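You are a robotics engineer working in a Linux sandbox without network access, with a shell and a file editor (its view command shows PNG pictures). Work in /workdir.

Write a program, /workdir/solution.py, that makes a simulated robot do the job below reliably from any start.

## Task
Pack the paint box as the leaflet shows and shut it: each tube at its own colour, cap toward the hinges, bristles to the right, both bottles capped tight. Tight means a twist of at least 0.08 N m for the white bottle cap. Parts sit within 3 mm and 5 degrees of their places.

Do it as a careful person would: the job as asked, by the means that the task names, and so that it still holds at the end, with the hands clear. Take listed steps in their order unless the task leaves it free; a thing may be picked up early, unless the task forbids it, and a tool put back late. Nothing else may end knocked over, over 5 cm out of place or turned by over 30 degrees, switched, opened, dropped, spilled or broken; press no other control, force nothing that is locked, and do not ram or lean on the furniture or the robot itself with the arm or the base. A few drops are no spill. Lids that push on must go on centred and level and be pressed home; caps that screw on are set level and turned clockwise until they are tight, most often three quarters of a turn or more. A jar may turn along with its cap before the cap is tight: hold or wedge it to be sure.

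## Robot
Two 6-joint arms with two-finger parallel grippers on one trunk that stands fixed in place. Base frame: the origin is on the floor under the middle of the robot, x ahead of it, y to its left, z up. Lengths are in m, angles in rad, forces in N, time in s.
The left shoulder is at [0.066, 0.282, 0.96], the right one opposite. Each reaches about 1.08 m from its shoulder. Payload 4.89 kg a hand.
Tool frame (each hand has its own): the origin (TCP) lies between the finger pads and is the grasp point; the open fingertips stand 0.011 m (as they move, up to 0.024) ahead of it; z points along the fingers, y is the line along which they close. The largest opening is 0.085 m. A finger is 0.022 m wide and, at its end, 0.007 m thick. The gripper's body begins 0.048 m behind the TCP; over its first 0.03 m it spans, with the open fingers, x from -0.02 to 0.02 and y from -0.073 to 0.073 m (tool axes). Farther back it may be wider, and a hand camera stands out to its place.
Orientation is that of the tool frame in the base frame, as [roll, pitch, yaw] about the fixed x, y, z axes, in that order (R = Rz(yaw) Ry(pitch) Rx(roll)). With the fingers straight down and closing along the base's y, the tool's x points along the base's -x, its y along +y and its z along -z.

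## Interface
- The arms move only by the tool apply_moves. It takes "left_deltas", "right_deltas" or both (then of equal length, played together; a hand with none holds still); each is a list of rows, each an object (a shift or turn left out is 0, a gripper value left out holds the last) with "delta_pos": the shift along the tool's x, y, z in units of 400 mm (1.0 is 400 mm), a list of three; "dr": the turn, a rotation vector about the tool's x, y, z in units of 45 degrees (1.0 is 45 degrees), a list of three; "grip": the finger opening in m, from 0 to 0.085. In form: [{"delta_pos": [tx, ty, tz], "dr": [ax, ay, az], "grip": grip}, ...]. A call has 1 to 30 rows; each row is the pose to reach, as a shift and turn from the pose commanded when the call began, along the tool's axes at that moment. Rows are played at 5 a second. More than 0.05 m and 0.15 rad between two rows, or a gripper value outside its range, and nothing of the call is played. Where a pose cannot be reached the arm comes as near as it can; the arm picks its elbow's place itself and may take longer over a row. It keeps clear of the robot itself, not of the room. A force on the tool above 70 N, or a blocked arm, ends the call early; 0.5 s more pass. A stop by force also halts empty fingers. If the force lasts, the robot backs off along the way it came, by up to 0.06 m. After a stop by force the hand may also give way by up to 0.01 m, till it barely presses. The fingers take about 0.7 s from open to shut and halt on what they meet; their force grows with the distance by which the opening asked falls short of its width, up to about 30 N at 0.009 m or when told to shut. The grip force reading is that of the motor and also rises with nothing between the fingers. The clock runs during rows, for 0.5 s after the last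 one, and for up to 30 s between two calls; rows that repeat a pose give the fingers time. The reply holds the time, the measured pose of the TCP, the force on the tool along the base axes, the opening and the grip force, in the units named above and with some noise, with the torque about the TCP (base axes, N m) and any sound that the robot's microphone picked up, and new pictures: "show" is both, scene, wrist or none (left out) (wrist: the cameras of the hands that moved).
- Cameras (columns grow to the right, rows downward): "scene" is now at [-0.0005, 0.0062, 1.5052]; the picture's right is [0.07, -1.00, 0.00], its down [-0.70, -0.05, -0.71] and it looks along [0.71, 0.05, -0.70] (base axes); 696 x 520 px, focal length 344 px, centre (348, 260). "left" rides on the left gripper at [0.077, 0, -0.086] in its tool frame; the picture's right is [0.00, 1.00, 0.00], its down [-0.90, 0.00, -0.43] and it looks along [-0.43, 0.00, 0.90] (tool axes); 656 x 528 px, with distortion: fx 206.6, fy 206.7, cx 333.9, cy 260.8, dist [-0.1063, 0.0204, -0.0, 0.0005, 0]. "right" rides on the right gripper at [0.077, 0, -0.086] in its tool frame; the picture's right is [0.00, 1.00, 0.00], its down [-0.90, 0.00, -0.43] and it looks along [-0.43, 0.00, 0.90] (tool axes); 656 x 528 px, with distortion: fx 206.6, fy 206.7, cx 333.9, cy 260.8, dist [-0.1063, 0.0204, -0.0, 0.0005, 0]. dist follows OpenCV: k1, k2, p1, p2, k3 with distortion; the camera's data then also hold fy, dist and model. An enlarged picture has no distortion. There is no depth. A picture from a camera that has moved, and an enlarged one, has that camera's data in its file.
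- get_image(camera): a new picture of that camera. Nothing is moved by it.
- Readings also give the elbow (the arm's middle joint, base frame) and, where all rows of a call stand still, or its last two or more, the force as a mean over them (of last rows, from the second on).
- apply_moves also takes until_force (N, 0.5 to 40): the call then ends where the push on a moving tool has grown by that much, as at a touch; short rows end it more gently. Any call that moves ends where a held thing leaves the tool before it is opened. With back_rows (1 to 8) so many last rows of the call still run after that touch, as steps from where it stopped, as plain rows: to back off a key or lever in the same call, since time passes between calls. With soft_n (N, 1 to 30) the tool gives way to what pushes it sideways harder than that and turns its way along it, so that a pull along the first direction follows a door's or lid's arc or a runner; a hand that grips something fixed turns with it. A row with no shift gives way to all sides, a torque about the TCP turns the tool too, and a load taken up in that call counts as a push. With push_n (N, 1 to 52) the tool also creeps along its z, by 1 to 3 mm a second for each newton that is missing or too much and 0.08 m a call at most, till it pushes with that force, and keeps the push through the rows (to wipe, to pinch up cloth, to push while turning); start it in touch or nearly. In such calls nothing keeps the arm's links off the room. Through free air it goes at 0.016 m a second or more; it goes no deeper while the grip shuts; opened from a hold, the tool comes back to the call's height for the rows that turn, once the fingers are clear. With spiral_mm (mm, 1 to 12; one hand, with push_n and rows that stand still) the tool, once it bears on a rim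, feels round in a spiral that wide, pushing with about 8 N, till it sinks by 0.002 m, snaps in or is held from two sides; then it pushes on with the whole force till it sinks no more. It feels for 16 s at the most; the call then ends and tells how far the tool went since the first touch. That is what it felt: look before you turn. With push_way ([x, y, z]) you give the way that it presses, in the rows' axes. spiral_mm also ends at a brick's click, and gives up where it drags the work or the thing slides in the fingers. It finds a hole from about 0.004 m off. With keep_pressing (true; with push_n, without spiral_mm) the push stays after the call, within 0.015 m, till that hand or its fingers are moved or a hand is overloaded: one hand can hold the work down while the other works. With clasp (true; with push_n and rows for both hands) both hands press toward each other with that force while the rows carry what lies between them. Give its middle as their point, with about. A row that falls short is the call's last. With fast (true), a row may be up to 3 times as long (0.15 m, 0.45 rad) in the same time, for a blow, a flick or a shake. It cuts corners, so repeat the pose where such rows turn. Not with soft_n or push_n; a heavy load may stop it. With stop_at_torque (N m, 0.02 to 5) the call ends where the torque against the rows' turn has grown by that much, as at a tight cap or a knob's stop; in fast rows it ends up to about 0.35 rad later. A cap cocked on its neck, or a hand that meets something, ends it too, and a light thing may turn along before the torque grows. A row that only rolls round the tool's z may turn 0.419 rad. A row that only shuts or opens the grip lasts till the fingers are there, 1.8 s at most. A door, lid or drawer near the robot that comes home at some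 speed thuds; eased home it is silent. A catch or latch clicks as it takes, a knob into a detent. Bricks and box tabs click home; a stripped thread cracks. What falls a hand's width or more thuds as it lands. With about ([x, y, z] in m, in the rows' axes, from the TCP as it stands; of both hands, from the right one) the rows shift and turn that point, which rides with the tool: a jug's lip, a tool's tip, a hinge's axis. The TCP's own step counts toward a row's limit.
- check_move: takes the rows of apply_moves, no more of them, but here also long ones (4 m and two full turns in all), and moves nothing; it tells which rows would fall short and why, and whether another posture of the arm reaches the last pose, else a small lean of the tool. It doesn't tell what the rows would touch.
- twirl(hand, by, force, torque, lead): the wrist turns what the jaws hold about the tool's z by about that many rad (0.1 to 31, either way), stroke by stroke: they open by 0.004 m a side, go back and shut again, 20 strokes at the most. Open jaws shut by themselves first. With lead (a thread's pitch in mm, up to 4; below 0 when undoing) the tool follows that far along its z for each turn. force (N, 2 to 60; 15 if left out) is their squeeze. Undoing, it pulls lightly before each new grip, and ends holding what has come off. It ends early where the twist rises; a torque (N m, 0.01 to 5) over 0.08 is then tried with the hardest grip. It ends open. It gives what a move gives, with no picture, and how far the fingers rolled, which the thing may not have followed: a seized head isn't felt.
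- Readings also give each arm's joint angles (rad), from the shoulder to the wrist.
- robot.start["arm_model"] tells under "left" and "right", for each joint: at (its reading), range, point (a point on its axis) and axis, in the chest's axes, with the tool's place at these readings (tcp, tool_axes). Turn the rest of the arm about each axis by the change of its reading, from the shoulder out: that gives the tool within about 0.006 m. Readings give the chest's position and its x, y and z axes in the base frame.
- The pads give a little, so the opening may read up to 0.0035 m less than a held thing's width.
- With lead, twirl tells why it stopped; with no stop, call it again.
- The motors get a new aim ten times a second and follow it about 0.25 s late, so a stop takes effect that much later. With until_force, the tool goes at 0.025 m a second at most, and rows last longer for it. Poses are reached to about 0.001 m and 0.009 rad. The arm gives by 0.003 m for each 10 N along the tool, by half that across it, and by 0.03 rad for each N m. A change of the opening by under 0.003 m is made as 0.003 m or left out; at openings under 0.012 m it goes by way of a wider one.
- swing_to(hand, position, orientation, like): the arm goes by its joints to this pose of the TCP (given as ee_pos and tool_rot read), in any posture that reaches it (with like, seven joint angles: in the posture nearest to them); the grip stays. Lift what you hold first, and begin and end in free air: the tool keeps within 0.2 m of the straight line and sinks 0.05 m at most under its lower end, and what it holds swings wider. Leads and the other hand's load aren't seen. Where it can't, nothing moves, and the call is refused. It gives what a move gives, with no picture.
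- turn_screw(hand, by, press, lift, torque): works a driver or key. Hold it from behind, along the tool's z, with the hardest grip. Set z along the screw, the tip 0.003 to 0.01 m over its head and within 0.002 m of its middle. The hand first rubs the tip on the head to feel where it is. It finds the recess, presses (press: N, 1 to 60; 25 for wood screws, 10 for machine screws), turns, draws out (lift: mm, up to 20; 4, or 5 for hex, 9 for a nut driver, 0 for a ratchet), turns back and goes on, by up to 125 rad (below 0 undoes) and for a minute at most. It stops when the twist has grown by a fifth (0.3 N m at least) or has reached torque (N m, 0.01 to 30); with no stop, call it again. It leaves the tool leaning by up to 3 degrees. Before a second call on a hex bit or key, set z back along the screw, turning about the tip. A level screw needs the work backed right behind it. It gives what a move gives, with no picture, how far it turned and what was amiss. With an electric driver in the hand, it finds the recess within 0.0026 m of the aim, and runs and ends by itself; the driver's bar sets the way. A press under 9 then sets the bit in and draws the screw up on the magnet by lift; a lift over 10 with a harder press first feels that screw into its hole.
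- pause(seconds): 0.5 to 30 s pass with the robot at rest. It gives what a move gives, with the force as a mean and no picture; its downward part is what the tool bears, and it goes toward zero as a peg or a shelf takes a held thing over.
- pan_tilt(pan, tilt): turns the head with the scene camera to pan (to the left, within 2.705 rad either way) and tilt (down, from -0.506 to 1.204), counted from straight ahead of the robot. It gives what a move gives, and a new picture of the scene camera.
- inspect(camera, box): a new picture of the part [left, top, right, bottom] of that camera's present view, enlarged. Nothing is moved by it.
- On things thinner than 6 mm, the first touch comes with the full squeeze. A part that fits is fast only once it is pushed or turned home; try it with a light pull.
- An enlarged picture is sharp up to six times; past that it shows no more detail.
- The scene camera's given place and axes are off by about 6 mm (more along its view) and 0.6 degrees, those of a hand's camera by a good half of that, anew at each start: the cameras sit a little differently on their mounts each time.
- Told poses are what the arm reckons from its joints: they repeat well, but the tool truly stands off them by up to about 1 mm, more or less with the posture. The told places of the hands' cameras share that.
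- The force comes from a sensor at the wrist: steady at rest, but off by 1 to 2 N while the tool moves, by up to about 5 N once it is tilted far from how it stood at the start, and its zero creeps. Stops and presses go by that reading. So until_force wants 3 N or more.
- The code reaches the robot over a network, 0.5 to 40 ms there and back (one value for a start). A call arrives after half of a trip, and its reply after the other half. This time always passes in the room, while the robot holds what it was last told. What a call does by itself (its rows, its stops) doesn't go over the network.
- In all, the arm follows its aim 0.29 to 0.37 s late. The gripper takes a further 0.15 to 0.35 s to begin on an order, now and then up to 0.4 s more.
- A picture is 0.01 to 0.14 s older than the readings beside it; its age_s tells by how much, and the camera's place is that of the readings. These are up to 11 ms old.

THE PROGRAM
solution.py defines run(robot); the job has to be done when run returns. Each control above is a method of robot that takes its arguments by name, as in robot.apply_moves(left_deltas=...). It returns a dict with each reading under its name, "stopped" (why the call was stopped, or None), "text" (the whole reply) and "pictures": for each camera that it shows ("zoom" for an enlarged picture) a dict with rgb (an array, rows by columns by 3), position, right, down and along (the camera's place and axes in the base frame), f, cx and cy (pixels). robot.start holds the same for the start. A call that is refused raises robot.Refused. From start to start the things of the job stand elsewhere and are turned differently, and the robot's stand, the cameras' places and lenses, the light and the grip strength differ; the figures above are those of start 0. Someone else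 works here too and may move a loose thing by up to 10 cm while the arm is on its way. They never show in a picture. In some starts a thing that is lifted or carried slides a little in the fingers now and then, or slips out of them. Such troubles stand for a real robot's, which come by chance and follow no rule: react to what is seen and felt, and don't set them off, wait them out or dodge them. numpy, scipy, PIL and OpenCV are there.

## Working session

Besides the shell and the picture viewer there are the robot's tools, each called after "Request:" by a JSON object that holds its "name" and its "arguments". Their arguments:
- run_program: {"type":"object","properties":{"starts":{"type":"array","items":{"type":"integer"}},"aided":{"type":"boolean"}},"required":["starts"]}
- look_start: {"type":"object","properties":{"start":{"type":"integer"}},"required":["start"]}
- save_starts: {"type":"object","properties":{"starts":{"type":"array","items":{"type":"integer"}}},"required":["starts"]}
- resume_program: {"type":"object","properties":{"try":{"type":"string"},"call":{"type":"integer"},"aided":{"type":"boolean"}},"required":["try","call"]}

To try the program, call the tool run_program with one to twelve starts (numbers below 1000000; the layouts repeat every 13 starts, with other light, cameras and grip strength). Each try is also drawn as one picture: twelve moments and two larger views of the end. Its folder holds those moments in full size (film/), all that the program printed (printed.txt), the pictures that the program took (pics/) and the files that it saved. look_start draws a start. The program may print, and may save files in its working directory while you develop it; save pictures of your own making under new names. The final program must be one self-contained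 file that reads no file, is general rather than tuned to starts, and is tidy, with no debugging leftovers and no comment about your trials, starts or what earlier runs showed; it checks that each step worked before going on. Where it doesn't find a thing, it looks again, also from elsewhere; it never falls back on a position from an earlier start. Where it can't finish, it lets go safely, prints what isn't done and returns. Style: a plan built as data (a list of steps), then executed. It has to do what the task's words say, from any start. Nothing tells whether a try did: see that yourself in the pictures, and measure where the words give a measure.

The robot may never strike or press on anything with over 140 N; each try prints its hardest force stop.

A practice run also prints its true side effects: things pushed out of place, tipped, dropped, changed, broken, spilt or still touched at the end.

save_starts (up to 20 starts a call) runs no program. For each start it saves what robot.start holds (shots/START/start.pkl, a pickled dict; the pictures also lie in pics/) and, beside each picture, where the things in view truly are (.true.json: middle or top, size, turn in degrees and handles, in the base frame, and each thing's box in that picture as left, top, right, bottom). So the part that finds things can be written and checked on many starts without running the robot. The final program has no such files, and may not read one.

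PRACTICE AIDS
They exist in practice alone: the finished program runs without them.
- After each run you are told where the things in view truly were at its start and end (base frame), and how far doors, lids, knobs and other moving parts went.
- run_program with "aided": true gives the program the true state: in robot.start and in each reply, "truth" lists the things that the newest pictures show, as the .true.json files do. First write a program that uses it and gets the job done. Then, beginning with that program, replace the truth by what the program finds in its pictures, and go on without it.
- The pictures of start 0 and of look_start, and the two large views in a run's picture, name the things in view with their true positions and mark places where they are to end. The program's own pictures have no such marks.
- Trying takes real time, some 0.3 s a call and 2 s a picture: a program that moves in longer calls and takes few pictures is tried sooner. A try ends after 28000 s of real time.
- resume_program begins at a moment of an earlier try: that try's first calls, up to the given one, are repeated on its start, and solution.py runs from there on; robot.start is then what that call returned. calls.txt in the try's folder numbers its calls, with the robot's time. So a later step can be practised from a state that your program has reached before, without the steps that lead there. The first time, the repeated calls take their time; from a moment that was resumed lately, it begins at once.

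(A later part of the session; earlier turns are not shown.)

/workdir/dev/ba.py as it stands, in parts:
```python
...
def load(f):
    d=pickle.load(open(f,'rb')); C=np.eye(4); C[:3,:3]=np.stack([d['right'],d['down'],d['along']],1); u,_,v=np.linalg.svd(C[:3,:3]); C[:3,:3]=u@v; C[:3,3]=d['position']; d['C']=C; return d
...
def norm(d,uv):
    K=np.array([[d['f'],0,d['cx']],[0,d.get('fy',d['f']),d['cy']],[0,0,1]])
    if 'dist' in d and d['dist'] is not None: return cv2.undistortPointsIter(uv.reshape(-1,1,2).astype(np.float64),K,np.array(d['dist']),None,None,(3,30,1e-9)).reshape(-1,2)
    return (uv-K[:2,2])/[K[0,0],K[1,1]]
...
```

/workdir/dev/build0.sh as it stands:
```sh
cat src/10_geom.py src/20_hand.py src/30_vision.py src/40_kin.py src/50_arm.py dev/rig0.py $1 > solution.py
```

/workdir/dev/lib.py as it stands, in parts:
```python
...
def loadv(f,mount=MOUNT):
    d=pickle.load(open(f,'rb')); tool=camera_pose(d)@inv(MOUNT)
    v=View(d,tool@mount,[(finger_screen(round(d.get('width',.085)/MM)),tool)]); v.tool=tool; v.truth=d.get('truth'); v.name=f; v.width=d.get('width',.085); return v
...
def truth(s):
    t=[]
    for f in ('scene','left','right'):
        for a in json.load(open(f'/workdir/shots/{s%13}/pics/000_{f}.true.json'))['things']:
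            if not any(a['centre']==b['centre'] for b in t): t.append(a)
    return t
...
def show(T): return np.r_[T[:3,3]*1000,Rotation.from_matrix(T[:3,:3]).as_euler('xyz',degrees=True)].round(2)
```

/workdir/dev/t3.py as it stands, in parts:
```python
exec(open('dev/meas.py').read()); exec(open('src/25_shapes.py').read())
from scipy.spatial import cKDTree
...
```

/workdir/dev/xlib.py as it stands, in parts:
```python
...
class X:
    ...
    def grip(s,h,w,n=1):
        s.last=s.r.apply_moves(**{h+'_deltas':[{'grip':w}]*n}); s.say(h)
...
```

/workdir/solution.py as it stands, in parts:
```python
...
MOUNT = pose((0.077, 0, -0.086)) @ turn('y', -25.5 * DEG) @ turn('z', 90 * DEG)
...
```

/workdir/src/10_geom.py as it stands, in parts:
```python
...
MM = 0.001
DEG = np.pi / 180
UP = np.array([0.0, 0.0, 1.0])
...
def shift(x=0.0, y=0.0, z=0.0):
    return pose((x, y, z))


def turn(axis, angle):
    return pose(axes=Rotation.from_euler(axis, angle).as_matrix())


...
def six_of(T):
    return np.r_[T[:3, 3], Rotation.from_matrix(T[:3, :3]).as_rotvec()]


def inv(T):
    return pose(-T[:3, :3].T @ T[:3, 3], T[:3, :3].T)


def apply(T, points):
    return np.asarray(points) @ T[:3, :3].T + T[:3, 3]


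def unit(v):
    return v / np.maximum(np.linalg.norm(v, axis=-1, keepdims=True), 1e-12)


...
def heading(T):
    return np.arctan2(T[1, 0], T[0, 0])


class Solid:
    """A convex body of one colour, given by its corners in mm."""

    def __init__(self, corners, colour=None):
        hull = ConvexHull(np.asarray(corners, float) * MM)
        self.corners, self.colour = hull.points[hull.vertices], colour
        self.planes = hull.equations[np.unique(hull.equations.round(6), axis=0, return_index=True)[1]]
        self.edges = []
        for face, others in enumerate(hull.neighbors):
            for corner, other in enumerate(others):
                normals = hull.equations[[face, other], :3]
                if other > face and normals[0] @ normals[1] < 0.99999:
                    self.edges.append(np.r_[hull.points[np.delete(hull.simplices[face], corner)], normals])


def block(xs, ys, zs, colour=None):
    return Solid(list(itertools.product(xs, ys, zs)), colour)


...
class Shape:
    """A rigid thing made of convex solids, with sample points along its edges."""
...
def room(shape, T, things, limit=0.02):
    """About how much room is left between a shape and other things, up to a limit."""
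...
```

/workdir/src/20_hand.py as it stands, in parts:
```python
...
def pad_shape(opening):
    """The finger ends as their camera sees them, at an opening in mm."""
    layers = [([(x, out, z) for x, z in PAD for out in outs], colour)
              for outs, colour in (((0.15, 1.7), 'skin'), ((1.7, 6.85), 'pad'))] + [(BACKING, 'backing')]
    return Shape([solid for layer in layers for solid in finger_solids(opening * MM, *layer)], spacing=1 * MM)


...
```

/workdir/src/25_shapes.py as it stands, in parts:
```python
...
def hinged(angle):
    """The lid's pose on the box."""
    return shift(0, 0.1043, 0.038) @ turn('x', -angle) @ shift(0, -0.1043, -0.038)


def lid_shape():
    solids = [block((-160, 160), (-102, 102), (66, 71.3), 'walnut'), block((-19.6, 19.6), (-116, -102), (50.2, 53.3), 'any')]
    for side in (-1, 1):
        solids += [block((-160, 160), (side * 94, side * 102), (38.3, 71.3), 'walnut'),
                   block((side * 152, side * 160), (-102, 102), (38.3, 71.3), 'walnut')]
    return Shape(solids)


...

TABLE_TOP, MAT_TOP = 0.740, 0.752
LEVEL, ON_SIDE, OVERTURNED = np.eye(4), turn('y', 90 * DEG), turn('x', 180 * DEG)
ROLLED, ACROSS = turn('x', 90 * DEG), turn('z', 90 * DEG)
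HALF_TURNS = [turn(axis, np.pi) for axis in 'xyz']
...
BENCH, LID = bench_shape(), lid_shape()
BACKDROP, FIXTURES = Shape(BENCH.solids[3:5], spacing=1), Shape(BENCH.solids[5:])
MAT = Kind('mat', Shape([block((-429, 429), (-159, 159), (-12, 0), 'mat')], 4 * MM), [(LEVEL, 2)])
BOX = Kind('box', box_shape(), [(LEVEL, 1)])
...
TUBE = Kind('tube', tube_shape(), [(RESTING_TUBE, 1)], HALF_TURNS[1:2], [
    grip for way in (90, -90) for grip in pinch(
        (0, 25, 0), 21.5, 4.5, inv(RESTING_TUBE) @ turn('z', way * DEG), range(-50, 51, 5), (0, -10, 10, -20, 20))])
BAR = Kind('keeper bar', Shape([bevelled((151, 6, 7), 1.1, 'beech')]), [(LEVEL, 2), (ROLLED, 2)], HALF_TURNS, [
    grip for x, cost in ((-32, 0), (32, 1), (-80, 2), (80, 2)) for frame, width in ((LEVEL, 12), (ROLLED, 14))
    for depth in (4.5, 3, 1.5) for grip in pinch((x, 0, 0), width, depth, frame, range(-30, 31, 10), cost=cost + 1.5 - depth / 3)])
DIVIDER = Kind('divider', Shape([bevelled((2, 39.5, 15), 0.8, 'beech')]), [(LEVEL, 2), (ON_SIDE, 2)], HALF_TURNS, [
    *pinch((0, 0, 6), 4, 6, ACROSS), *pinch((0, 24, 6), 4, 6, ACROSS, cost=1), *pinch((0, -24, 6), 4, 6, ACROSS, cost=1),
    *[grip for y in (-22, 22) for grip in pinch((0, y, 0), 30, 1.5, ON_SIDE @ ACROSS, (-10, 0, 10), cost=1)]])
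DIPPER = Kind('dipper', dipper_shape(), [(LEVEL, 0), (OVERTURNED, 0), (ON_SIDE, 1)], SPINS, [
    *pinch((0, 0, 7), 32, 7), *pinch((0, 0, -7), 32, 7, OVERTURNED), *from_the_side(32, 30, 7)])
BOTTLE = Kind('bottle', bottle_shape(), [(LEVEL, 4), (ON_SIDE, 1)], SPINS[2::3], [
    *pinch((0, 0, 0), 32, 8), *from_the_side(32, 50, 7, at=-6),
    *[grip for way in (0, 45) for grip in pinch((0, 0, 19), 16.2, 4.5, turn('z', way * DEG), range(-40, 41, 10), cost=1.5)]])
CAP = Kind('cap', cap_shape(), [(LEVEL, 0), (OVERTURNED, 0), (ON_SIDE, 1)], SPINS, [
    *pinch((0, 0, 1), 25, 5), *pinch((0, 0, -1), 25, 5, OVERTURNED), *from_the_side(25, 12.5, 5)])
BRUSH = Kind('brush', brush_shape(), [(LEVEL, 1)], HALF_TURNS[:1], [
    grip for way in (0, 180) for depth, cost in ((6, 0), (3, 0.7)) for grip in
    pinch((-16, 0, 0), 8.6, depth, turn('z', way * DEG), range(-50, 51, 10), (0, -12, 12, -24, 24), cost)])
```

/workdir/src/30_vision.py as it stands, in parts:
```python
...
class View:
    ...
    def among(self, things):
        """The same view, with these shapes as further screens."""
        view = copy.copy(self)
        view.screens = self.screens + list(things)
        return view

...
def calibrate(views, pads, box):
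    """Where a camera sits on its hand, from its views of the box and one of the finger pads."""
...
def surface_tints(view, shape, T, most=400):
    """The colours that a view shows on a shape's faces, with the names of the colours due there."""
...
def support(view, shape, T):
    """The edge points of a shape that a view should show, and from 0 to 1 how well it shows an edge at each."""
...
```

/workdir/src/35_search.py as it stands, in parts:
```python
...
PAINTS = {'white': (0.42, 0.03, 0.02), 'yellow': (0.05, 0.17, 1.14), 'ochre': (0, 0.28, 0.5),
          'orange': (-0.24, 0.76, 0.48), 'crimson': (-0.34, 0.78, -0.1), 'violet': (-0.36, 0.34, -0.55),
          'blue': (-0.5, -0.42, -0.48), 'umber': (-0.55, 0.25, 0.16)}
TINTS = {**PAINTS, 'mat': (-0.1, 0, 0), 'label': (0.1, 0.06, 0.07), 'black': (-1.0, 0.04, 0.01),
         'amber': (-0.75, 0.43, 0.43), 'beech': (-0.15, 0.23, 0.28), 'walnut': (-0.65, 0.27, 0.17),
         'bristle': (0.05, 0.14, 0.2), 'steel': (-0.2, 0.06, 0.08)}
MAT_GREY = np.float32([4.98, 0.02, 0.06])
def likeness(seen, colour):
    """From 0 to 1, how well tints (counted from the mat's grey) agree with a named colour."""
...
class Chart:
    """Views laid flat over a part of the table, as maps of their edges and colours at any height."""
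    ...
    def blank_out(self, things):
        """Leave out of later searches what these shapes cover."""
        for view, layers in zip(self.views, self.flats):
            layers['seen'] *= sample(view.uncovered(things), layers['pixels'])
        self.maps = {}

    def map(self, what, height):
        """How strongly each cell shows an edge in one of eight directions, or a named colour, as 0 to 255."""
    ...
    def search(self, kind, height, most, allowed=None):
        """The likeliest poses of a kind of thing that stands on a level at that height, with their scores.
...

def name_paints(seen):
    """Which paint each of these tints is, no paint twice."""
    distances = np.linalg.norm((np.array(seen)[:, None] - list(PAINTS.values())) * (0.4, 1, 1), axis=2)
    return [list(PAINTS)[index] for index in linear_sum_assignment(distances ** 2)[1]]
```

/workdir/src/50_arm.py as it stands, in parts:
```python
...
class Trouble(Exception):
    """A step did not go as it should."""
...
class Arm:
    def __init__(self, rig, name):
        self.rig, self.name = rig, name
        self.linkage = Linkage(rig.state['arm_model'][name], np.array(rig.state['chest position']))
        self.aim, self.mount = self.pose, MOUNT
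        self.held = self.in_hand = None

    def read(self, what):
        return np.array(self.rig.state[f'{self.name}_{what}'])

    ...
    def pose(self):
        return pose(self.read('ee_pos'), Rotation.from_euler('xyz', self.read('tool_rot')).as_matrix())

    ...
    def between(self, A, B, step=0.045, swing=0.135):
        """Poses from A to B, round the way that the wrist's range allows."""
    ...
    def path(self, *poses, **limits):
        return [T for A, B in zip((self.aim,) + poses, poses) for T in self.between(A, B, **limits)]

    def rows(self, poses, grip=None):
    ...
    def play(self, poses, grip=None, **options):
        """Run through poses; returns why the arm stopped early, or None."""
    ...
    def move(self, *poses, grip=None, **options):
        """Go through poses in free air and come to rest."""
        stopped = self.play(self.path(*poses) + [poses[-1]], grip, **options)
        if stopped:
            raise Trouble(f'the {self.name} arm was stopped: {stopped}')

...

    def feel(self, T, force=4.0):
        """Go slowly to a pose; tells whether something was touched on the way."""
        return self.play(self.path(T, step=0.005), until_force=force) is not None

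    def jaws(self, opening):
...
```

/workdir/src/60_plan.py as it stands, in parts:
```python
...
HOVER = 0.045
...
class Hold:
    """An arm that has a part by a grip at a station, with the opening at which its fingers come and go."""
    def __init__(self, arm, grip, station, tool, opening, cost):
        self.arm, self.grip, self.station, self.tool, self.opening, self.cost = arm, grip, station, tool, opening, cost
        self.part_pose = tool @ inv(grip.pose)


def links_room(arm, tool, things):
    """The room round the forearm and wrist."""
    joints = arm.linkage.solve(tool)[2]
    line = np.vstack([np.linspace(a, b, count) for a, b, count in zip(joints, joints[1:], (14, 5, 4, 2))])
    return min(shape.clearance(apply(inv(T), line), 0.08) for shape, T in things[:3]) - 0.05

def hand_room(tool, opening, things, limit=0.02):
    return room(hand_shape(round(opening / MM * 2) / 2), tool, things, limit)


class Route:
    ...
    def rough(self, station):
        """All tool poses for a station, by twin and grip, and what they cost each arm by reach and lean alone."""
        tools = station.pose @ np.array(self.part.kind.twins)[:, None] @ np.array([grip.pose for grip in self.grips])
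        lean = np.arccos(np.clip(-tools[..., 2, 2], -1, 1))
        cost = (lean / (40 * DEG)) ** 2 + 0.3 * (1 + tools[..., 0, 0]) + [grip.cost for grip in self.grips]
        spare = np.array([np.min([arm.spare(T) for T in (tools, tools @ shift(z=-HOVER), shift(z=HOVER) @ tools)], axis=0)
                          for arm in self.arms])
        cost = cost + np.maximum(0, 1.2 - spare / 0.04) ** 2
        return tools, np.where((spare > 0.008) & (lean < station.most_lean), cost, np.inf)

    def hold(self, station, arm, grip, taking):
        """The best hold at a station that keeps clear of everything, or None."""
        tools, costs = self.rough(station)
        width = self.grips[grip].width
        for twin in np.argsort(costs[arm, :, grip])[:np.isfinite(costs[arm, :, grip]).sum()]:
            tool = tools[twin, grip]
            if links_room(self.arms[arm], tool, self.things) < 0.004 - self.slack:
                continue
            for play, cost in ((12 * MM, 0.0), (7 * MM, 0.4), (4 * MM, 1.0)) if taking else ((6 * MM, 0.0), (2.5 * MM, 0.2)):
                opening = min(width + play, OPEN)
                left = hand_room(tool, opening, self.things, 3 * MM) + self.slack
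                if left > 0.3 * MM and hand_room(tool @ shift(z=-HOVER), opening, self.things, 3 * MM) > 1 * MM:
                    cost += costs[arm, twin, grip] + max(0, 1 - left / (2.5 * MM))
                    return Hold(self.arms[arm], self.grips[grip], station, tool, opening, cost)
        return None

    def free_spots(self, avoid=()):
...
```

```bash
cd /workdir && cat dev/t10.py dev/t11.py | cut -c1-260; python - <<'E'
import pickle
d=pickle.load(open('shots/2/start.pkl','rb'))
print(d.keys()); print({k:(v if k!='rgb' else v.shape) for k,v in d['pictures']['left'].items()})
for s in range(13):
    d=pickle.load(open(f'shots/{s}/start.pkl','rb')); print(s,d['left_ee_pos'],d['right_ee_pos'],d['chest position'])
E
cat runs/008_start11/printed.txt | cut -c1-250 | head -40
```

```text
exec(open('dev/lib.py').read())
mounts=pickle.load(open('tmp/mounts.pkl','rb'))
SH=dict(tube=tube_shape(),bar=Shape([bevelled((151,6,7),1.1,'beech')]),divider=Shape([bevelled((2,39.5,15),.8,'beech')]),dipper=dipper_shape(),bottle=bottle_shape(),brush=brush_shape(),box=box_shape())
stats={}; sup={}
for s in (0,1,3,4,5,6,7,8,9,10,11,12):
    t=truth(s); Bn=bench_of(t); refs=[]
    for f in ('s0l','s1l','s2r','s3r'):
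        v=loadv(f'runs/009_start{s}/{f}.pkl',mounts[s,f[-1]])
        g=np.mgrid[-.42:.42:.01,-.15:.15:.01,0:1].reshape(3,-1).T; g=g[abs(g[:,0])>.2]; px=v.project(apply(Bn,g)); px=px[v.inside(px)].astype(int)
        c=v.tints[px[:,1],px[:,0]]; ref=np.median(c[abs(c[:,1])+abs(c[:,2])<.3],0); refs+=list(ref)
        g=np.mgrid[-.55:.55:.01,-.26:-.21:.01,-.012:0:1].reshape(3,-1).T; px=v.project(apply(Bn,g)); px=px[v.inside(px)].astype(int); stats.setdefault('table',[]).append(v.tints[px[:,1],px[:,0]]-ref)
        stats.setdefault('mat',[]).append(c[abs(c[:,1])+abs(c[:,2])<.3]-ref)
        for a in t:
            k=a['name'].split()[-1]
            if a['tilt'] not in (0,8): continue
            T=pose(a['centre'])@turn('z',a['yaw']*DEG)@turn('x',a['tilt']*DEG)@shift(z=-.019*(k=='box'))
            if k!='box':
                if not v.open_to(T[None,:3,3])[0]: continue
            T=fit([v],SH[k],T,[.002,.002,.001,.01,.01,.02],2.5*MM); n,g=support(v,SH[k],T)
            if n>20: sup.setdefault(k,[]).append(g/n)
            if n<20 or g/n<.5: continue
            c,nm=surface_tints(v,SH[k],T)
            for q in set(nm): stats.setdefault((a['name'].split()[1] if q=='paint' else q+'/'+k),[]).append(c[nm==q]-ref)
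    print(s,np.array(refs))
for k,c in sorted(stats.items()):
    m=np.array([np.median(x,0) for x in c if len(x)>3]); c=np.vstack(c); print('%-15s'%k,np.median(c,0),'p10',np.percentile(c,10,0),'p90',np.percentile(c,90,0),'between',m.std(0))
for k,c in sup.items(): print(k,np.percentile(c,[5,25,50,75]))
exec(open('dev/lib.py').read())
mounts=pickle.load(open('tmp/mounts.pkl','rb'))
ims=[]
for s in (1,3,4,6,7,9,10):
    t=truth(s); Bn=bench_of(t); V=[loadv(f'runs/009_start{s}/{f}.pkl',mounts[s,f[-1]]) for f in ('s0l','s1l','s2r','s3r')]
    out=[]
    for name,S,d in (('L',block((-425,-300),(-160,155),(-12,0),'m'),0),('R',block((300,430),(-160,155),(-12,0),'m'),0),('F',block((-430,430),(-163,-100),(-12,0),'m'),1),('B',block((-430,430),(100,155),(-12,0),'m'),1),('tF',block((-600,600),(-270,-200),(-40,-12
        db=np.full(6,1e-6); db[d]=.02; T=fit(V,Shape([S]),Bn,db,9*MM if name[0]!='t' else 15*MM,Bn[:3,:3]); out.append('%s %.1f'%(name,(inv(Bn)@T)[d,3]*1000))
    print(s,*out)
s=4; t=truth(s); Bn=bench_of(t)
def rect(v,z,box,sc):
    X,Y=np.meshgrid(np.arange(box[0],box[1],1/sc),np.arange(box[3],box[2],-1/sc)); im=sample(v.rgb,v.project(apply(Bn,np.stack([X,Y,X*0+z],-1)*MM)))[...,::-1].copy()
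    st=10 if sc>2 else 100
    for x in range(int(np.ceil(box[0]/st))*st,box[1],st): cv2.line(im,(int((x-box[0])*sc),0),(int((x-box[0])*sc),8),(0,255,0)); cv2.putText(im,str(x),(int((x-box[0])*sc)-10,18),0,.33,(0,255,255))
    for y in range(int(np.ceil(box[2]/st))*st,box[3],st): cv2.line(im,(0,int((box[3]-y)*sc)),(8,int((box[3]-y)*sc)),(0,255,0)); cv2.putText(im,str(y),(10,int((box[3]-y)*sc)+3),0,.33,(0,255,255))
    return im
Bn=bench_of(truth(2)); e=pickle.load(open('tmp/eye.pkl','rb'))
a=rect(loadv('runs/008_start2/bru2.pkl',MOUNT@nudge(e['r'])),15,(225,385,-155,-25),4)
b=rect(loadv('runs/008_start2/bru1.pkl',MOUNT@nudge(e['r'])),15,(225,385,-155,-25),4)
Bn=bench_of(truth(8)); c=rect(loadv('runs/009_start8/yl.pkl',mounts[8,'l']),10,(-340,300,0,520),1)
d=rect(loadv('runs/009_start8/yr.pkl',mounts[8,'r']),10,(-340,300,0,520),1)
cv2.imwrite('tmp/a.png',np.vstack([np.hstack([a,b]),np.hstack([c,d])]))
dict_keys(['stopped', 'text', 'time', 'left_ee_pos', 'left_tool_rot', 'left_force', 'left_wrist_torque', 'left_gripper_width', 'left_gripper_force', 'left_joint angles', 'left_elbow', 'right_ee_pos', 'right_tool_rot', 'right_force', 'right_wrist_torque', 'right_gripper_width', 'right_gripper_force', 'right_joint angles', 'right_elbow', 'chest position', 'chest axes', 'head pan, tilt', 'pictures', 'arm_model'])
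{'position': array([0.5488, 0.2523, 1.1361]), 'right': array([0.0021, 1.    , 0.0012]), 'down': array([ 0.9028, -0.0025,  0.4301]), 'along': array([ 4.301e-01,  2.000e-04, -9.028e-01]), 'f': 206.6, 'cx': 333.9, 'cy': 260.8, 'fy': 206.7, 'dist': array([-0.1063,  0.0204, -0.    ,  0.0005,  0.    ]), 'model': 'radial', 'age_s': 0.05, 'rgb': (528, 656, 3)}
0 [0.5581, 0.3081, 1.0706] [0.5538, -0.0883, 1.0005] [-0.0003, -0.0001, 0.96]
1 [0.6438, 0.3265, 1.0959] [0.6362, -0.2293, 1.0965] [0.0001, -0.0, 0.9597]
2 [0.6258, 0.2531, 1.0493] [0.6469, -0.177, 1.0538] [-0.0, -0.0001, 0.9599]
3 [0.5218, 0.3218, 1.0475] [0.5336, -0.1718, 1.0247] [-0.0001, -0.0, 0.96]
4 [0.2685, 0.57, 1.0061] [0.547, -0.1224, 1.0556] [-0.0, -0.0002, 0.9601]
5 [0.6149, 0.2773, 1.0145] [0.5304, -0.1804, 1.0792] [-0.0002, 0.0, 0.96]
6 [0.5797, 0.1907, 1.0449] [0.5394, -0.2554, 1.0924] [-0.0001, 0.0001, 0.96]
7 [0.659, 0.4445, 1.0376] [0.5835, -0.1891, 1.0316] [-0.0001, 0.0, 0.96]
8 [0.6111, 0.4352, 1.055] [0.6778, -0.193, 1.003] [-0.0001, -0.0002, 0.9599]
9 [0.6426, 0.3187, 1.0025] [0.7027, -0.2641, 1.027] [0.0, 0.0001, 0.96]
10 [0.6399, 0.2029, 1.0304] [0.5486, -0.2734, 1.0488] [0.0001, 0.0001, 0.96]
11 [0.5562, 0.2842, 1.0865] [0.6029, -0.2057, 1.0757] [0.0001, -0.0, 0.96]
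12 [0.5677, 0.3094, 1.0524] [0.6232, -0.2282, 1.051] [-0.0001, 0.0, 0.96]
True (np.float64(0.030194374581463457), np.float64(-0.07298100773268376), np.float64(0.0), array([0.45418845, 0.3703443 , 1.11113874]), array([0.83664829, 0.32215381, 1.04007025]), array([0.91910959, 0.17669277, 1.04007025]))
 4.3 [ 877.8  207.1 1081.1] err [0. 0. 0.] F [0.5 0.6 0. ] M [-0.08  0.06  0.  ] w 0.03 0.1
grip 18.2 [918.3 176.4 798.6] err [-0.8 -0.3  0.6] F [0.  0.7 1.7] M [0.01 0.23 0.12] w 0.008 28.8
turn 19.6 [891.4 183.4 796.6] err [-0.3  0.7 -1.4] F [1.1 1.6 0.2] M [ 0.12  0.   -0.66] w 0.0091 28.7
[([0.859, 0.026, 0.771], 92.0)]
turn 21.0 [862.2 184.4 796.3] err [-1.4  0.5 -1.7] F [-0.5  3.1 -0.1] M [ 0.08 -0.04 -0.64] w 0.0106 28.7
[([0.848, 0.025, 0.771], 98.0)]
turn 22.6 [834.2 180.2 796.4] err [-1.6  0.  -1.6] F [-1.8  2.6 -0.2] M [ 0.   -0.06 -0.81] w 0.0125 28.6
[([0.838, 0.02, 0.771], 105.0)]
turn 24.1 [807.7 172.1 796.7] err [-1.4  0.4 -1.3] F [-1.   3.7  0.2] M [ 0.07  0.12 -0.77] w 0.0141 28.6
[([0.828, 0.013, 0.771], 111.0)]
```

```bash
cd /workdir && python - <<'E'
import re
def sub(f,a,b):
    s=open(f).read(); assert s.count(a)==1,(f,a,s.count(a)); open(f,'w').write(s.replace(a,b))
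sub('src/25_shapes.py','''    return shift(0, 0.1043, 0.038) @ turn('x', -angle) @ shift(0, -0.1043, -0.038)


def lid_shape():
    solids = [block((-160, 160), (-102, 102), (66, 71.3), 'walnut'), block((-19.6, 19.6), (-116, -102), (50.2, 53.3), 'any')]
    for side in (-1, 1):
        solids += [block((-160, 160), (side * 94, side * 102), (38.3, 71.3), 'walnut'),
                   block((side * 152, side * 160), (-102, 102), (38.3, 71.3), 'walnut')]
    return Shape(solids)
''','''    return shift(0, 0.1043, 0.038) @ turn('x', -angle)


def lid_shape():
    """The lid with its tab, from the middle of its hinges."""
    solids = [block((-160, 160), (-206.3, -2.3), (28, 33.3), 'walnut'), block((-19.6, 19.6), (-220.3, -206.3), (12.2, 15.3), 'any')]
    solids += [block((-160, 160), ys, (0.3, 33.3), 'walnut') for ys in ((-206.3, -198.3), (-10.3, -2.3))]
    return Shape(solids + [block(xs, (-206.3, -2.3), (0.3, 33.3), 'walnut') for xs in ((-160, -152), (152, 160))])
''')
sub('src/10_geom.py','''class Solid:''','''def levelled(T, height):
    return pose((*T[:2, 3], height)) @ turn('z', heading(T))


class Solid:''')
sub('src/50_arm.py','''        self.held = self.in_hand = None
''','''        self.held = self.in_hand = self.held_width = None
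''')
sub('src/50_arm.py','''        return [T for A, B in zip((self.aim,) + poses, poses) for T in self.between(A, B, **limits)]
''','''        return [T for A, B in zip((self.aim,) + poses, poses) for T in self.between(A, B, **limits) + [B]]
''')
sub('src/50_arm.py','''self.play(self.path(*poses) + [poses[-1]], grip, **options)''','''self.play(self.path(*poses), grip, **options)''')
sub('src/50_arm.py','''    def feel(self, T, force=4.0):
        """Go slowly to a pose; tells whether something was touched on the way."""
        return self.play(self.path(T, step=0.005), until_force=force) is not None
''','''    def feel(self, T, force, step=0.005):
        """Go slowly to a pose; tells whether something was touched on the way."""
        return self.play(self.path(T, step=step), until_force=force) is not None
''')
sub('src/60_plan.py','''        self.part_pose = tool @ inv(grip.pose)
''','''        self.part_pose = tool @ inv(grip.pose)

    def backed(self, distance=HOVER):
        """The tool drawn back from the part, as nearly upward as its fingers allow."""
        y = self.tool[:3, 1]
        away = -self.tool[:3, 2] if self.station.airborne else unit(UP - y * y[2])
        return shift(*away * distance) @ self.tool
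''')
sub('src/60_plan.py','''                left = hand_room(tool, opening, self.things, 3 * MM) + self.slack
                if left > 0.3 * MM and hand_room(tool @ shift(z=-HOVER), opening, self.things, 3 * MM) > 1 * MM:
                    cost += costs[arm, twin, grip] + max(0, 1 - left / (2.5 * MM))
                    return Hold(self.arms[arm], self.grips[grip], station, tool, opening, cost)
''','''                left = hand_room(tool, opening, self.things, 3 * MM) + self.slack
                cost += costs[arm, twin, grip] + max(0, 1 - left / (2.5 * MM))
                hold = Hold(self.arms[arm], self.grips[grip], station, tool, opening, cost)
                if left > 0.3 * MM and hand_room(hold.backed(), opening, self.things, 3 * MM) > 1 * MM:
                    return hold
''')
sub('src/60_plan.py','''for T in (tools, tools @ shift(z=-HOVER), shift(z=HOVER) @ tools)]''','''for T in (tools, shift(z=HOVER) @ tools)]''')
E
cat > src/55_scene.py <<'E'


# ---------------------------------------------------------------------------------- what is where

# How far a pose may be off, along and about three axes, before it is fitted to pictures.
ANYHOW = [6 * MM, 6 * MM, 6 * MM, 15 * DEG, 15 * DEG, 10 * DEG]
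RESTING = [3 * MM, 3 * MM, 1.5 * MM, 2 * DEG, 2 * DEG, 5 * DEG]
LYING = [3 * MM, 3 * MM, 0.25 * MM, 0.05 * DEG, 0.05 * DEG, 5 * DEG]
FLAT = [3 * MM, 3 * MM, 1 * MM, 0.03 * DEG, 0.03 * DEG, 1 * DEG]
GRIPPED = [1 * MM, 1 * MM, 0.25 * MM, 0.3 * DEG, 0.1 * DEG, 0.3 * DEG]
SLID = [8 * MM, 1 * MM, 8 * MM, 0.5 * DEG, 15 * DEG, 0.5 * DEG]
HINGED = [0.05 * MM, 0.05 * MM, 0.05 * MM, 10 * DEG, 0.01 * DEG, 0.01 * DEG]
SEEN = 0.36


class Part:
    def __init__(self, kind, paint='paint'):
        self.kind, self.shape, self.paint, self.pose = kind, kind.shape, paint, None
        self.name = kind.name if paint == 'paint' else f'{paint} {kind.name}'

    def corners(self, T=None):
        return apply(self.pose if T is None else T, self.shape.corners)


class Scene:
    """The poses of the bench, the box and the parts, as last seen."""

    def __init__(self):
        self.bench = self.box = None
        self.lid, self.grey = 95 * DEG, MAT_GREY
        self.tubes = {paint: Part(TUBE, paint) for paint in PAINTS}
        self.bottles, self.caps, self.brushes = ([Part(kind) for _ in range(count)]
                                                 for kind, count in ((BOTTLE, 2), (CAP, 2), (BRUSH, 3)))
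        self.bar, self.divider, self.dipper = Part(BAR), Part(DIVIDER), Part(DIPPER)
        self.parts = [*self.tubes.values(), *self.bottles, *self.brushes, *self.caps, self.bar, self.divider, self.dipper]

    def case(self):
        return [(BOX.shape, self.box), (LID, self.box @ hinged(self.lid))]

    def loose(self, *but):
        return [(part.shape, part.pose) for part in self.parts if part.pose is not None and part not in but]

    def things(self, *but):
        return [(BENCH, self.bench)] + self.case() + self.loose(*but)

    def within(self, frame, places, half, middle=(0, 0)):
        """Which places lie over a rectangle of a frame."""
        return np.all(np.abs((places[..., :2] - frame[:2, 3]) @ frame[:2, :2] - middle) < half, axis=-1)

    def in_box(self, T):
        return self.within(self.box, T[:3, 3], (0.16, 0.102)) and T[2, 3] < MAT_TOP + 0.065

    def move_box(self, box):
        """The box is now here, and so is what lies in it."""
        for part in self.parts:
            if part.pose is not None and self.in_box(part.pose):
                part.pose = box @ inv(self.box) @ part.pose
        self.box = box

    def find_bench(self, views):
        """Find the mat, and take its grey as the measure of all colours."""
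        found = Chart(views, *TABLE_CORNERS, 5 * MM, self.grey).search(MAT, TABLE_TOP, 1)
        if not found:
            raise Trouble('the mat is not in sight')
        T = found[0][1]
        self.bench = levelled(fit(views, MAT.shape, T @ turn('z', np.pi * (T[1, 0] > 0)), FLAT, 10 * MM), MAT_TOP)
        seen = np.vstack([surface_tints(view, MAT.shape, self.bench)[0] for view in views])
        self.grey = np.median(seen[likeness(seen - MAT_GREY, 'mat') > 0.3], axis=0) - np.float32(TINTS['mat'])

    def find_box(self, views):
        found = Chart(views, *TABLE_CORNERS, 5 * MM, self.grey).search(BOX, MAT_TOP, 3)
        if not found:
            raise Trouble('the box is not in sight')
        boxes = [fit(views, BOX.shape, T, FLAT, 8 * MM) for _, T in found]
        self.move_box(levelled(max(boxes, key=lambda T: grade(views, BOX.shape, T, self.grey)), MAT_TOP))

    def refit_box(self, views, reach=3 * MM):
        """Follow the box by a small shift; tells whether it was still there."""
        views = [view.among(self.case()[1:] + self.loose()) for view in views]
        box = fit(views, BOX.shape, levelled(self.box, MAT_TOP), FLAT, reach)
        there = grade(views, BOX.shape, box, self.grey) > 0.3
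        if there:
            self.move_box(box)
        return there

    def refit_lid(self, views):
        lid = fit(views, LID, self.box @ hinged(self.lid), HINGED, 8 * MM, self.box[:3, :3])
        self.lid = -six_of(inv(self.box) @ lid)[3]

    def squared(self, kind, T):
        """A round thing's pose, spun about its axis so that its y lies level or along the bench."""
        if not kind.round:
            return T
        y = np.cross(UP, T[:3, 2]) if np.hypot(*T[:2, 2]) > 0.1 else np.cross(T[:3, 2], self.bench[:3, 0])
        return pose(T[:3, 3], np.stack([np.cross(unit(y), T[:3, 2]), unit(y), T[:3, 2]], axis=1))

    def laid(self, kind, T):
        """The pose nearest to T at which a thing lies flat, and on the mat or the table if it is close to one."""
        T = self.squared(kind, T)
        resting, twin = max(((lie, twin) for lie, _ in kind.lies for twin in kind.twins),
                            key=lambda pair: pair[0][2, :3] @ (T @ pair[1])[2, :3])
        foot = T @ twin @ inv(resting)
        height = min((MAT_TOP, TABLE_TOP), key=lambda level: abs(level - foot[2, 3]))
        height = height if abs(height - foot[2, 3]) < 4 * MM else foot[2, 3]
        flat = levelled(foot, height) @ resting
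        return pose((*T[:2, 3], flat[2, 3]), flat[:3, :3])

    def grade(self, views, part, T):
        return grade(views, part.shape, T, self.grey, part.paint)

    def clear_views(self, views, part):
        return [view.among(self.case() + self.loose(part)) for view in views]

    def settled(self, views, part, T):
        """The grade and pose of a part that is about at T. It lies flat unless the views speak against that."""
        views = self.clear_views(views, part)
        free = fit(views, part.shape, T, ANYHOW, 4 * MM)
        fits = [fit(views, part.shape, self.laid(part.kind, start), LYING, 3 * MM) for start in (T, free)] + [free]
        grades = [self.grade(views, part, U) for U in fits]
        best = np.argmax(np.multiply(grades, (1, 1, 0.9)))
        return grades[best], self.squared(part.kind, fits[best])

    def chart(self, views, low, high, *but):
        """A map of a piece of the table, without what is known to be there already."""
        chart = Chart(views, low, high, 2 * MM, self.grey)
        chart.blank_out(self.case() + self.loose(*but) + [(BACKDROP, self.bench)])
        return chart

    def candidates(self, chart, part, count=1):
        """Where things like this part seem to lie on the table, with their grades, the best first."""
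        def on_mat(places):
            return self.within(self.bench, places, (0.445, 0.175))

        def on_table(places):
            return self.within(self.bench, places, (0.59, 0.35), (0, 0.095)) & ~self.within(self.bench, places, (0.42, 0.15))

        levels = [(MAT_TOP, on_mat), (TABLE_TOP, on_table)] + [(MAT_TOP + 0.012, on_mat)] * (part.kind is BRUSH)
        found = [pair for height, allowed in levels for pair in chart.search(part.kind, height, count + 8, allowed)]
        return self.borne_out(chart.views, part, sorted(found, key=lambda pair: -pair[0])[:2 * count + 10], RESTING)

    def borne_out(self, views, part, found, doubt):
        views, graded, kept = self.clear_views(views, part), [], []
        for score, T in found:
            T = fit(views, part.shape, T, doubt, 3 * MM)
            graded.append((self.grade(views, part, T), score, self.squared(part.kind, T)))
        for mark, _, T in sorted(graded, key=lambda entry: -entry[0] * entry[1] ** 0.3):
            if room(part.shape, T, [(part.shape, U) for _, U in kept], 1 * MM) > -1 * MM:
                kept.append((mark, T))
        return kept

    def find_parts(self, views):
        """Find all parts whose places are not known, the plainest kinds first."""
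        chart = self.chart(views, *TABLE_CORNERS)
        for kind in (TUBE, BOTTLE, BRUSH, CAP, BAR, DIVIDER, DIPPER):
            missing = [part for part in self.parts if part.kind is kind and part.pose is None]
            if not missing:
                continue
            poses = [T for mark, T in self.candidates(chart, Part(kind), len(missing))[:len(missing)] if mark > 0.2]
            if kind is TUBE and poses:
                paints = name_paints([self.paint_of(views, T) for T in poses], [part.paint for part in missing])
                missing = [self.tubes[paint] for paint in paints]
            for part, T in zip(missing, poses):
                part.pose = T
            chart.blank_out([(kind.shape, T) for T in poses] + [(REST, self.bench)] * (kind is BRUSH))

    def paint_of(self, views, T):
        seen, names = map(np.concatenate, zip(*[surface_tints(view.among(self.case()), TUBE.shape, T) for view in views]))
        return np.median(seen[names == 'paint'], axis=0) - self.grey
E
python - <<'E'
def sub(f,a,b):
    s=open(f).read(); assert s.count(a)==1,(f,a,s.count(a)); open(f,'w').write(s.replace(a,b))
import os; os.chdir('/workdir')
sub('src/25_shapes.py','''BACKDROP, FIXTURES = Shape(BENCH.solids[3:5], spacing=1), Shape(BENCH.solids[5:])''','''BACKDROP, FIXTURES, REST = Shape(BENCH.solids[3:5], spacing=1), Shape(BENCH.solids[5:]), Shape(BENCH.solids[7:])''')
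sub('src/25_shapes.py','''TABLE_TOP, MAT_TOP = 0.740, 0.752
''','''TABLE_TOP, MAT_TOP = 0.740, 0.752
TABLE_CORNERS = (0.48, -0.72), (1.16, 0.72)
''')
sub('src/35_search.py','''def name_paints(seen):
    """Which paint each of these tints is, no paint twice."""
    distances = np.linalg.norm((np.array(seen)[:, None] - list(PAINTS.values())) * (0.4, 1, 1), axis=2)
    return [list(PAINTS)[index] for index in linear_sum_assignment(distances ** 2)[1]]''','''def name_paints(seen, paints):
    """Which of the paints each of these tints is, no paint twice."""
    distances = np.linalg.norm((np.array(seen)[:, None] - [PAINTS[paint] for paint in paints]) * (0.4, 1, 1), axis=2)
    return [paints[index] for index in linear_sum_assignment(distances ** 2)[1]]''')
sub('src/55_scene.py','''        self.move_box(levelled(max(boxes, key=lambda T: grade(views, BOX.shape, T, self.grey)), MAT_TOP))''','''        self.move_box(levelled(max(boxes, key=lambda T: grade(views, BOX.shape, T, self.grey)), MAT_TOP))''')
E
cat > dev/t16.py <<'E'
exec(open('dev/lib.py').read())
for s in map(int,sys.argv[1:]):
    t=truth(s); t0=time.time(); S=Scene()
    V=[loadv(f'runs/009_start{s}/{f}.pkl') for f in ('s0l','s1l','s2r','s3r')]; P=[loadv(f'runs/009_start{s}/{f}.pkl') for f in ('pl','pr')]
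    S.find_bench(V); S.find_box(V)
    for vs,p in zip((V[:2],V[2:]),P):
        p.screens=[]; p.opening=round(p.width/MM,1); m=calibrate(vs,p,S.box)
    ok=S.refit_box(V,5*MM); S.find_bench(V); S.refit_lid(V); t1=time.time()-t0
    oc=S.borne_out; log=[]
    def bo(views,part,found,doubt):
        k=oc(views,part,found,doubt); n=sum(p.kind is part.kind for p in S.parts); log.append(part.kind.name[-6:]+' '+'/'.join('%.0f'%(100*m) for m,_ in k[n-1:n+1])); return k
    S.borne_out=bo; S.find_parts(V); bad=[]
    for a in t[1:]:
        n=a['name'].split(); c=[p for p in S.parts if p.name.split()[-1]==n[-1] and p.pose is not None and (n[-1]!='tube' or p.paint==n[1])]
        d=min([np.linalg.norm(p.pose[:3,3]-a['centre']) for p in c]+[9])
        if d>.004: bad.append('%s %.0f'%(a['name'],d*1000))
    print(s,ok,'box',(S.box[:2,3]-t[0]['centre'][:2])*1000,'lid %.1f'%(S.lid/DEG),S.grey,'t %.0f %.0f'%(t1,time.time()-t0),*log,bad,flush=True)
E
(python dev/t16.py 0 1 3 4 5 6 > tmp/o1 2>&1 & python dev/t16.py 7 8 9 10 11 12 > tmp/o2 2>&1; wait; cat tmp/o1 tmp/o2)
```

```text
0 True box [-0.56  1.16] lid 93.1 [4.94 0.   0.04] t 7 28 tube 55/24 bottle 40/11 brush 52/36 cap 60/56 er bar 39/28 ivider 48/36 dipper 44/43 []
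1 True box [ 0.44 -0.22] lid 92.8 [ 4.93 -0.02  0.05] t 7 31 tube 61/26 bottle 47/10 brush 59/52 cap 71/58 er bar 38/30 ivider 58/41 dipper 36/44 []
3 True box [-2.17  0.04] lid 95.0 [5.13 0.01 0.06] t 7 31 tube 59/29 bottle 24/13 brush 60/53 cap 73/51 er bar 39/32 ivider 59/41 dipper 48/35 ['small white paint tube 6', 'small yellow paint tube 6', 'small ochre paint tube 7', 'small orange paint tube 7', 'small crimson paint tube 8', 'small violet paint tube 7', 'small blue paint tube 6', 'small umber paint tube 6', 'box dipper 4', 'short black brush 4']
4 True box [-1.78  0.49] lid 94.8 [4.99 0.03 0.09] t 6 25 tube 66/29 bottle 46/14 brush 50/40 cap 69/61 er bar 55/45 ivider 42/38 dipper 32/35 ['box divider 741']
5 True box [-0.04 -1.13] lid 93.7 [4.98 0.01 0.09] t 7 26 tube 61/29 bottle 40/13 brush 60/50 cap 53/52 er bar 43/32 ivider 59/42 dipper 46/41 ['square medium bottle 7']
6 True box [-0.62  0.49] lid 94.9 [5.05 0.02 0.06] t 6 27 tube 65/29 bottle 56/10 brush 65/55 cap 67/66 er bar 52/33 ivider 50/40 dipper 46/39 []
7 True box [-0.3  -0.33] lid 95.2 [5.14 0.01 0.03] t 6 29 tube 66/22 bottle 48/13 brush 58/44 cap 72/68 er bar 50/36 ivider 58/33 dipper 62/56 []
8 True box [ 0.24 -1.1 ] lid 95.1 [5.02 0.01 0.08] t 7 32 tube 65/31 bottle 53/13 brush 60/46 cap 75/72 er bar 29/26 ivider 33/31 dipper 50/43 ['tube keeper bar 20', 'box divider 323']
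9 True box [ 0.39 -0.38] lid 94.5 [5.12 0.04 0.09] t 8 27 tube 66/27 bottle 44/12 brush 59/52 cap 67/67 er bar 56/32 ivider 56/37 dipper 43/36 ['box dipper 6']
10 True box [-0.11 -0.1 ] lid 94.9 [5.17 0.02 0.06] t 7 27 tube 63/34 bottle 48/13 brush 62/52 cap 70/68 er bar 50/32 ivider 54/33 dipper 46/37 ['box divider 5']
11 True box [ 0.69 -0.49] lid 95.0 [5.04 0.02 0.03] t 6 26 tube 59/30 bottle 38/12 brush 57/55 cap 54/51 er bar 42/29 ivider 43/41 dipper 40/36 ['box dipper 7', 'square medium bottle 7', 'square medium bottle 7', 'short black brush 7', 'short black brush 8']
12 True box [-1.2  -1.19] lid 94.9 [5.23 0.03 0.08] t 8 28 tube 55/26 bottle 41/15 brush 60/54 cap 49/46 er bar 44/32 ivider 68/40 dipper 38/31 ['tube keeper bar 11']
```

```bash
cd /workdir && sed -i 's/for _, U in kept\], 1 \* MM) > -1 \* MM:/for _, U in kept]) > 1 * MM:/' src/55_scene.py && cat dev/t9.py | cut -c1-300; cat > dev/t17.py <<'E'
exec(open('dev/lib.py').read())
mounts=pickle.load(open('tmp/mounts.pkl','rb'))
for s in map(int,sys.argv[1:]):
    t=truth(s); S=Scene()
    V=[loadv(f'runs/009_start{s}/{f}.pkl') for f in ('s0l','s1l','s2r','s3r')]; P=[loadv(f'runs/009_start{s}/{f}.pkl') for f in ('pl','pr')]
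    S.find_bench(V); S.find_box(V); print(s,'box0',(S.box[:2,3]-t[0]['centre'][:2])*1000)
    for vs,p,a in zip((V[:2],V[2:]),P,'lr'):
        p.screens=[]; p.opening=round(p.width/MM,1); m=calibrate(vs,p,S.box)
        print('  ',a,show(inv(MOUNT)@mounts[s,a]),show(inv(mounts[s,a])@m),'%.2f'%support(p,pad_shape(p.opening),p.tool)[1].mean())
E
(python dev/t17.py 0 1 3 4 5 6 > tmp/o1 2>&1 & python dev/t17.py 7 8 9 10 11 12 > tmp/o2 2>&1; wait; cat tmp/o1 tmp/o2)
```

```text
exec(open('dev/t8.py').read().split('PS=pads')[0])
for h in 'lr':
    for w in (85,50,30,12):
        W={85:.0853}.get(w,w/1000)
        P=loadv(f'runs/008_start2/f{h}{w}.pkl',MOUNT@nudge(pickle.load(open('tmp/eye.pkl','rb'))[h])); P.screens=[]
        T=fit([P],pads(W),P.tool,[.003]*3+[1e-4,1e-4,.003],2*MM,P.tool[:3,:3]); print(h,w,six_of(inv(P.tool)@T)*1000)
PS=pads(0.0853); mounts={}
for s in (0,1,3,4,5,6,7,8,9,10,11,12):
    a=truth(s)[0]; T=pose([*a['centre'][:2],.752])@turn('z',a['yaw']*DEG)
    for h,fs in (('l',('s0l','s1l','yl')),('r',('s2r','s3r','yr'))):
        V=[loadv(f'runs/009_start{s}/{f}.pkl') for f in fs]; x=calib(V,T); mounts[s,h]=MOUNT@nudge(x[6:])
pickle.dump(mounts,open('tmp/mounts.pkl','wb'))
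0 box0 [-4.03  1.18]
   l [-1.12  0.54  4.92 -0.03  0.29 -0.32] [ 0.68 -0.14  0.09  0.07 -0.09  0.01] 0.78
   r [-1.58 -0.53  3.56 -0.13 -0.03 -0.01] [ 0.81 -0.83 -2.47  0.09 -0.17 -0.07] 0.42
1 box0 [0.99 1.54]
   l [-2.71 -0.5  -2.6  -0.21  0.01  0.22] [ 1.44  0.43  0.69  0.16 -0.09 -0.1 ] 0.73
   r [ 1.21  3.44  0.62  0.08 -0.2  -0.02] [-1.4  -2.51 -1.02  0.04  0.05  0.03] 0.28
3 box0 [-2.42  1.19]
   l [-0.18 -2.94 -4.54 -0.   -0.02 -0.18] [ 0.39  3.69  2.21 -0.04 -0.   -0.  ] 0.31
   r [ 2.4   1.89 -0.83  0.1  -0.22  0.33] [-2.21 -1.37 -2.69  0.09 -0.16 -0.05] 0.38
4 box0 [0.89 1.82]
   l [ 3.27  3.31 -3.34  0.12 -0.26 -0.03] [-2.76 -1.65 -1.14  0.11 -0.01  0.  ] 0.34
   r [ 2.14  1.13 -0.51  0.25  0.02  0.46] [-1.1  -1.99 -0.9   0.01 -0.    0.04] 0.40
5 box0 [ 1.75 -3.01]
   l [-0.06 -2.42  2.96  0.08  0.06  0.1 ] [ 0.99 -0.73  1.3  -0.02 -0.09 -0.08] 0.82
   r [ 2.69 -2.86 -6.19 -0.15 -0.46  0.3 ] [-1.94  2.09  0.53  0.01 -0.05 -0.01] 0.34
6 box0 [-1.48  0.26]
   l [ 0.52  0.11 -1.27  0.12  0.22 -0.09] [ 1.22 -0.46  0.5   0.02 -0.06 -0.04] 0.79
   r [-1.16  0.18 -0.81 -0.41 -0.22  0.11] [ 0.06  0.86  0.05  0.19 -0.01 -0.  ] 0.78
7 box0 [-1.08 -1.38]
   l [ 1.05  0.52 -1.77 -0.17 -0.06 -0.15] [ 1.15 -0.32  0.97  0.02 -0.09 -0.01] 0.77
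   r [ 1.11 -1.28 -3.81  0.31 -0.09  0.43] [-0.18  0.19  0.92  0.03  0.01  0.05] 0.77
8 box0 [ 0.43 -3.26]
   l [ 1.57 -1.37  2.53  0.07  0.12 -0.03] [ 0.04  0.78  0.93  0.09 -0.07  0.04] 0.79
   r [ 0.62  2.75  0.99 -0.21 -0.04 -0.12] [-0.34  0.29  0.21  0.15  0.04  0.03] 0.79
9 box0 [ 1.55 -2.9 ]
   l [-2.75 -3.14  7.79  0.03  0.28  0.  ] [ 0.59  0.37  1.02  0.11 -0.1   0.04] 0.81
   r [ 2.62 -0.41 -1.56 -0.13 -0.11 -0.4 ] [-0.82  0.68  0.84  0.19  0.13  0.08] 0.61
10 box0 [-3.99 -1.23]
   l [-1.47  1.02  7.04 -0.15  0.21 -0.09] [ 0.64 -1.2   0.34  0.09 -0.08  0.02] 0.83
   r [-1.07  2.38 -1.72 -0.3  -0.2   0.11] [ 0.64  0.83 -0.4   0.19 -0.08 -0.02] 0.73
11 box0 [2.83 1.34]
   l [-2.25 -0.3  -4.15 -0.25  0.02  0.39] [ 1.24  0.    0.89  0.15 -0.07 -0.04] 0.80
   r [ 3.43 -2.31  1.71  0.2   0.05  0.21] [-3.64  2.66  3.68 -0.11  0.17 -0.1 ] 0.40
12 box0 [-4.91 -2.12]
   l [ 0.35 -0.28 -5.35 -0.16  0.63 -0.21] [ 1.7   0.42  0.64  0.17 -0.26  0.2 ] 0.74
   r [-0.13  0.91  7.53 -0.5  -0.31 -0.3 ] [-1.12  0.58  2.08  0.17  0.16  0.06] 0.84
```

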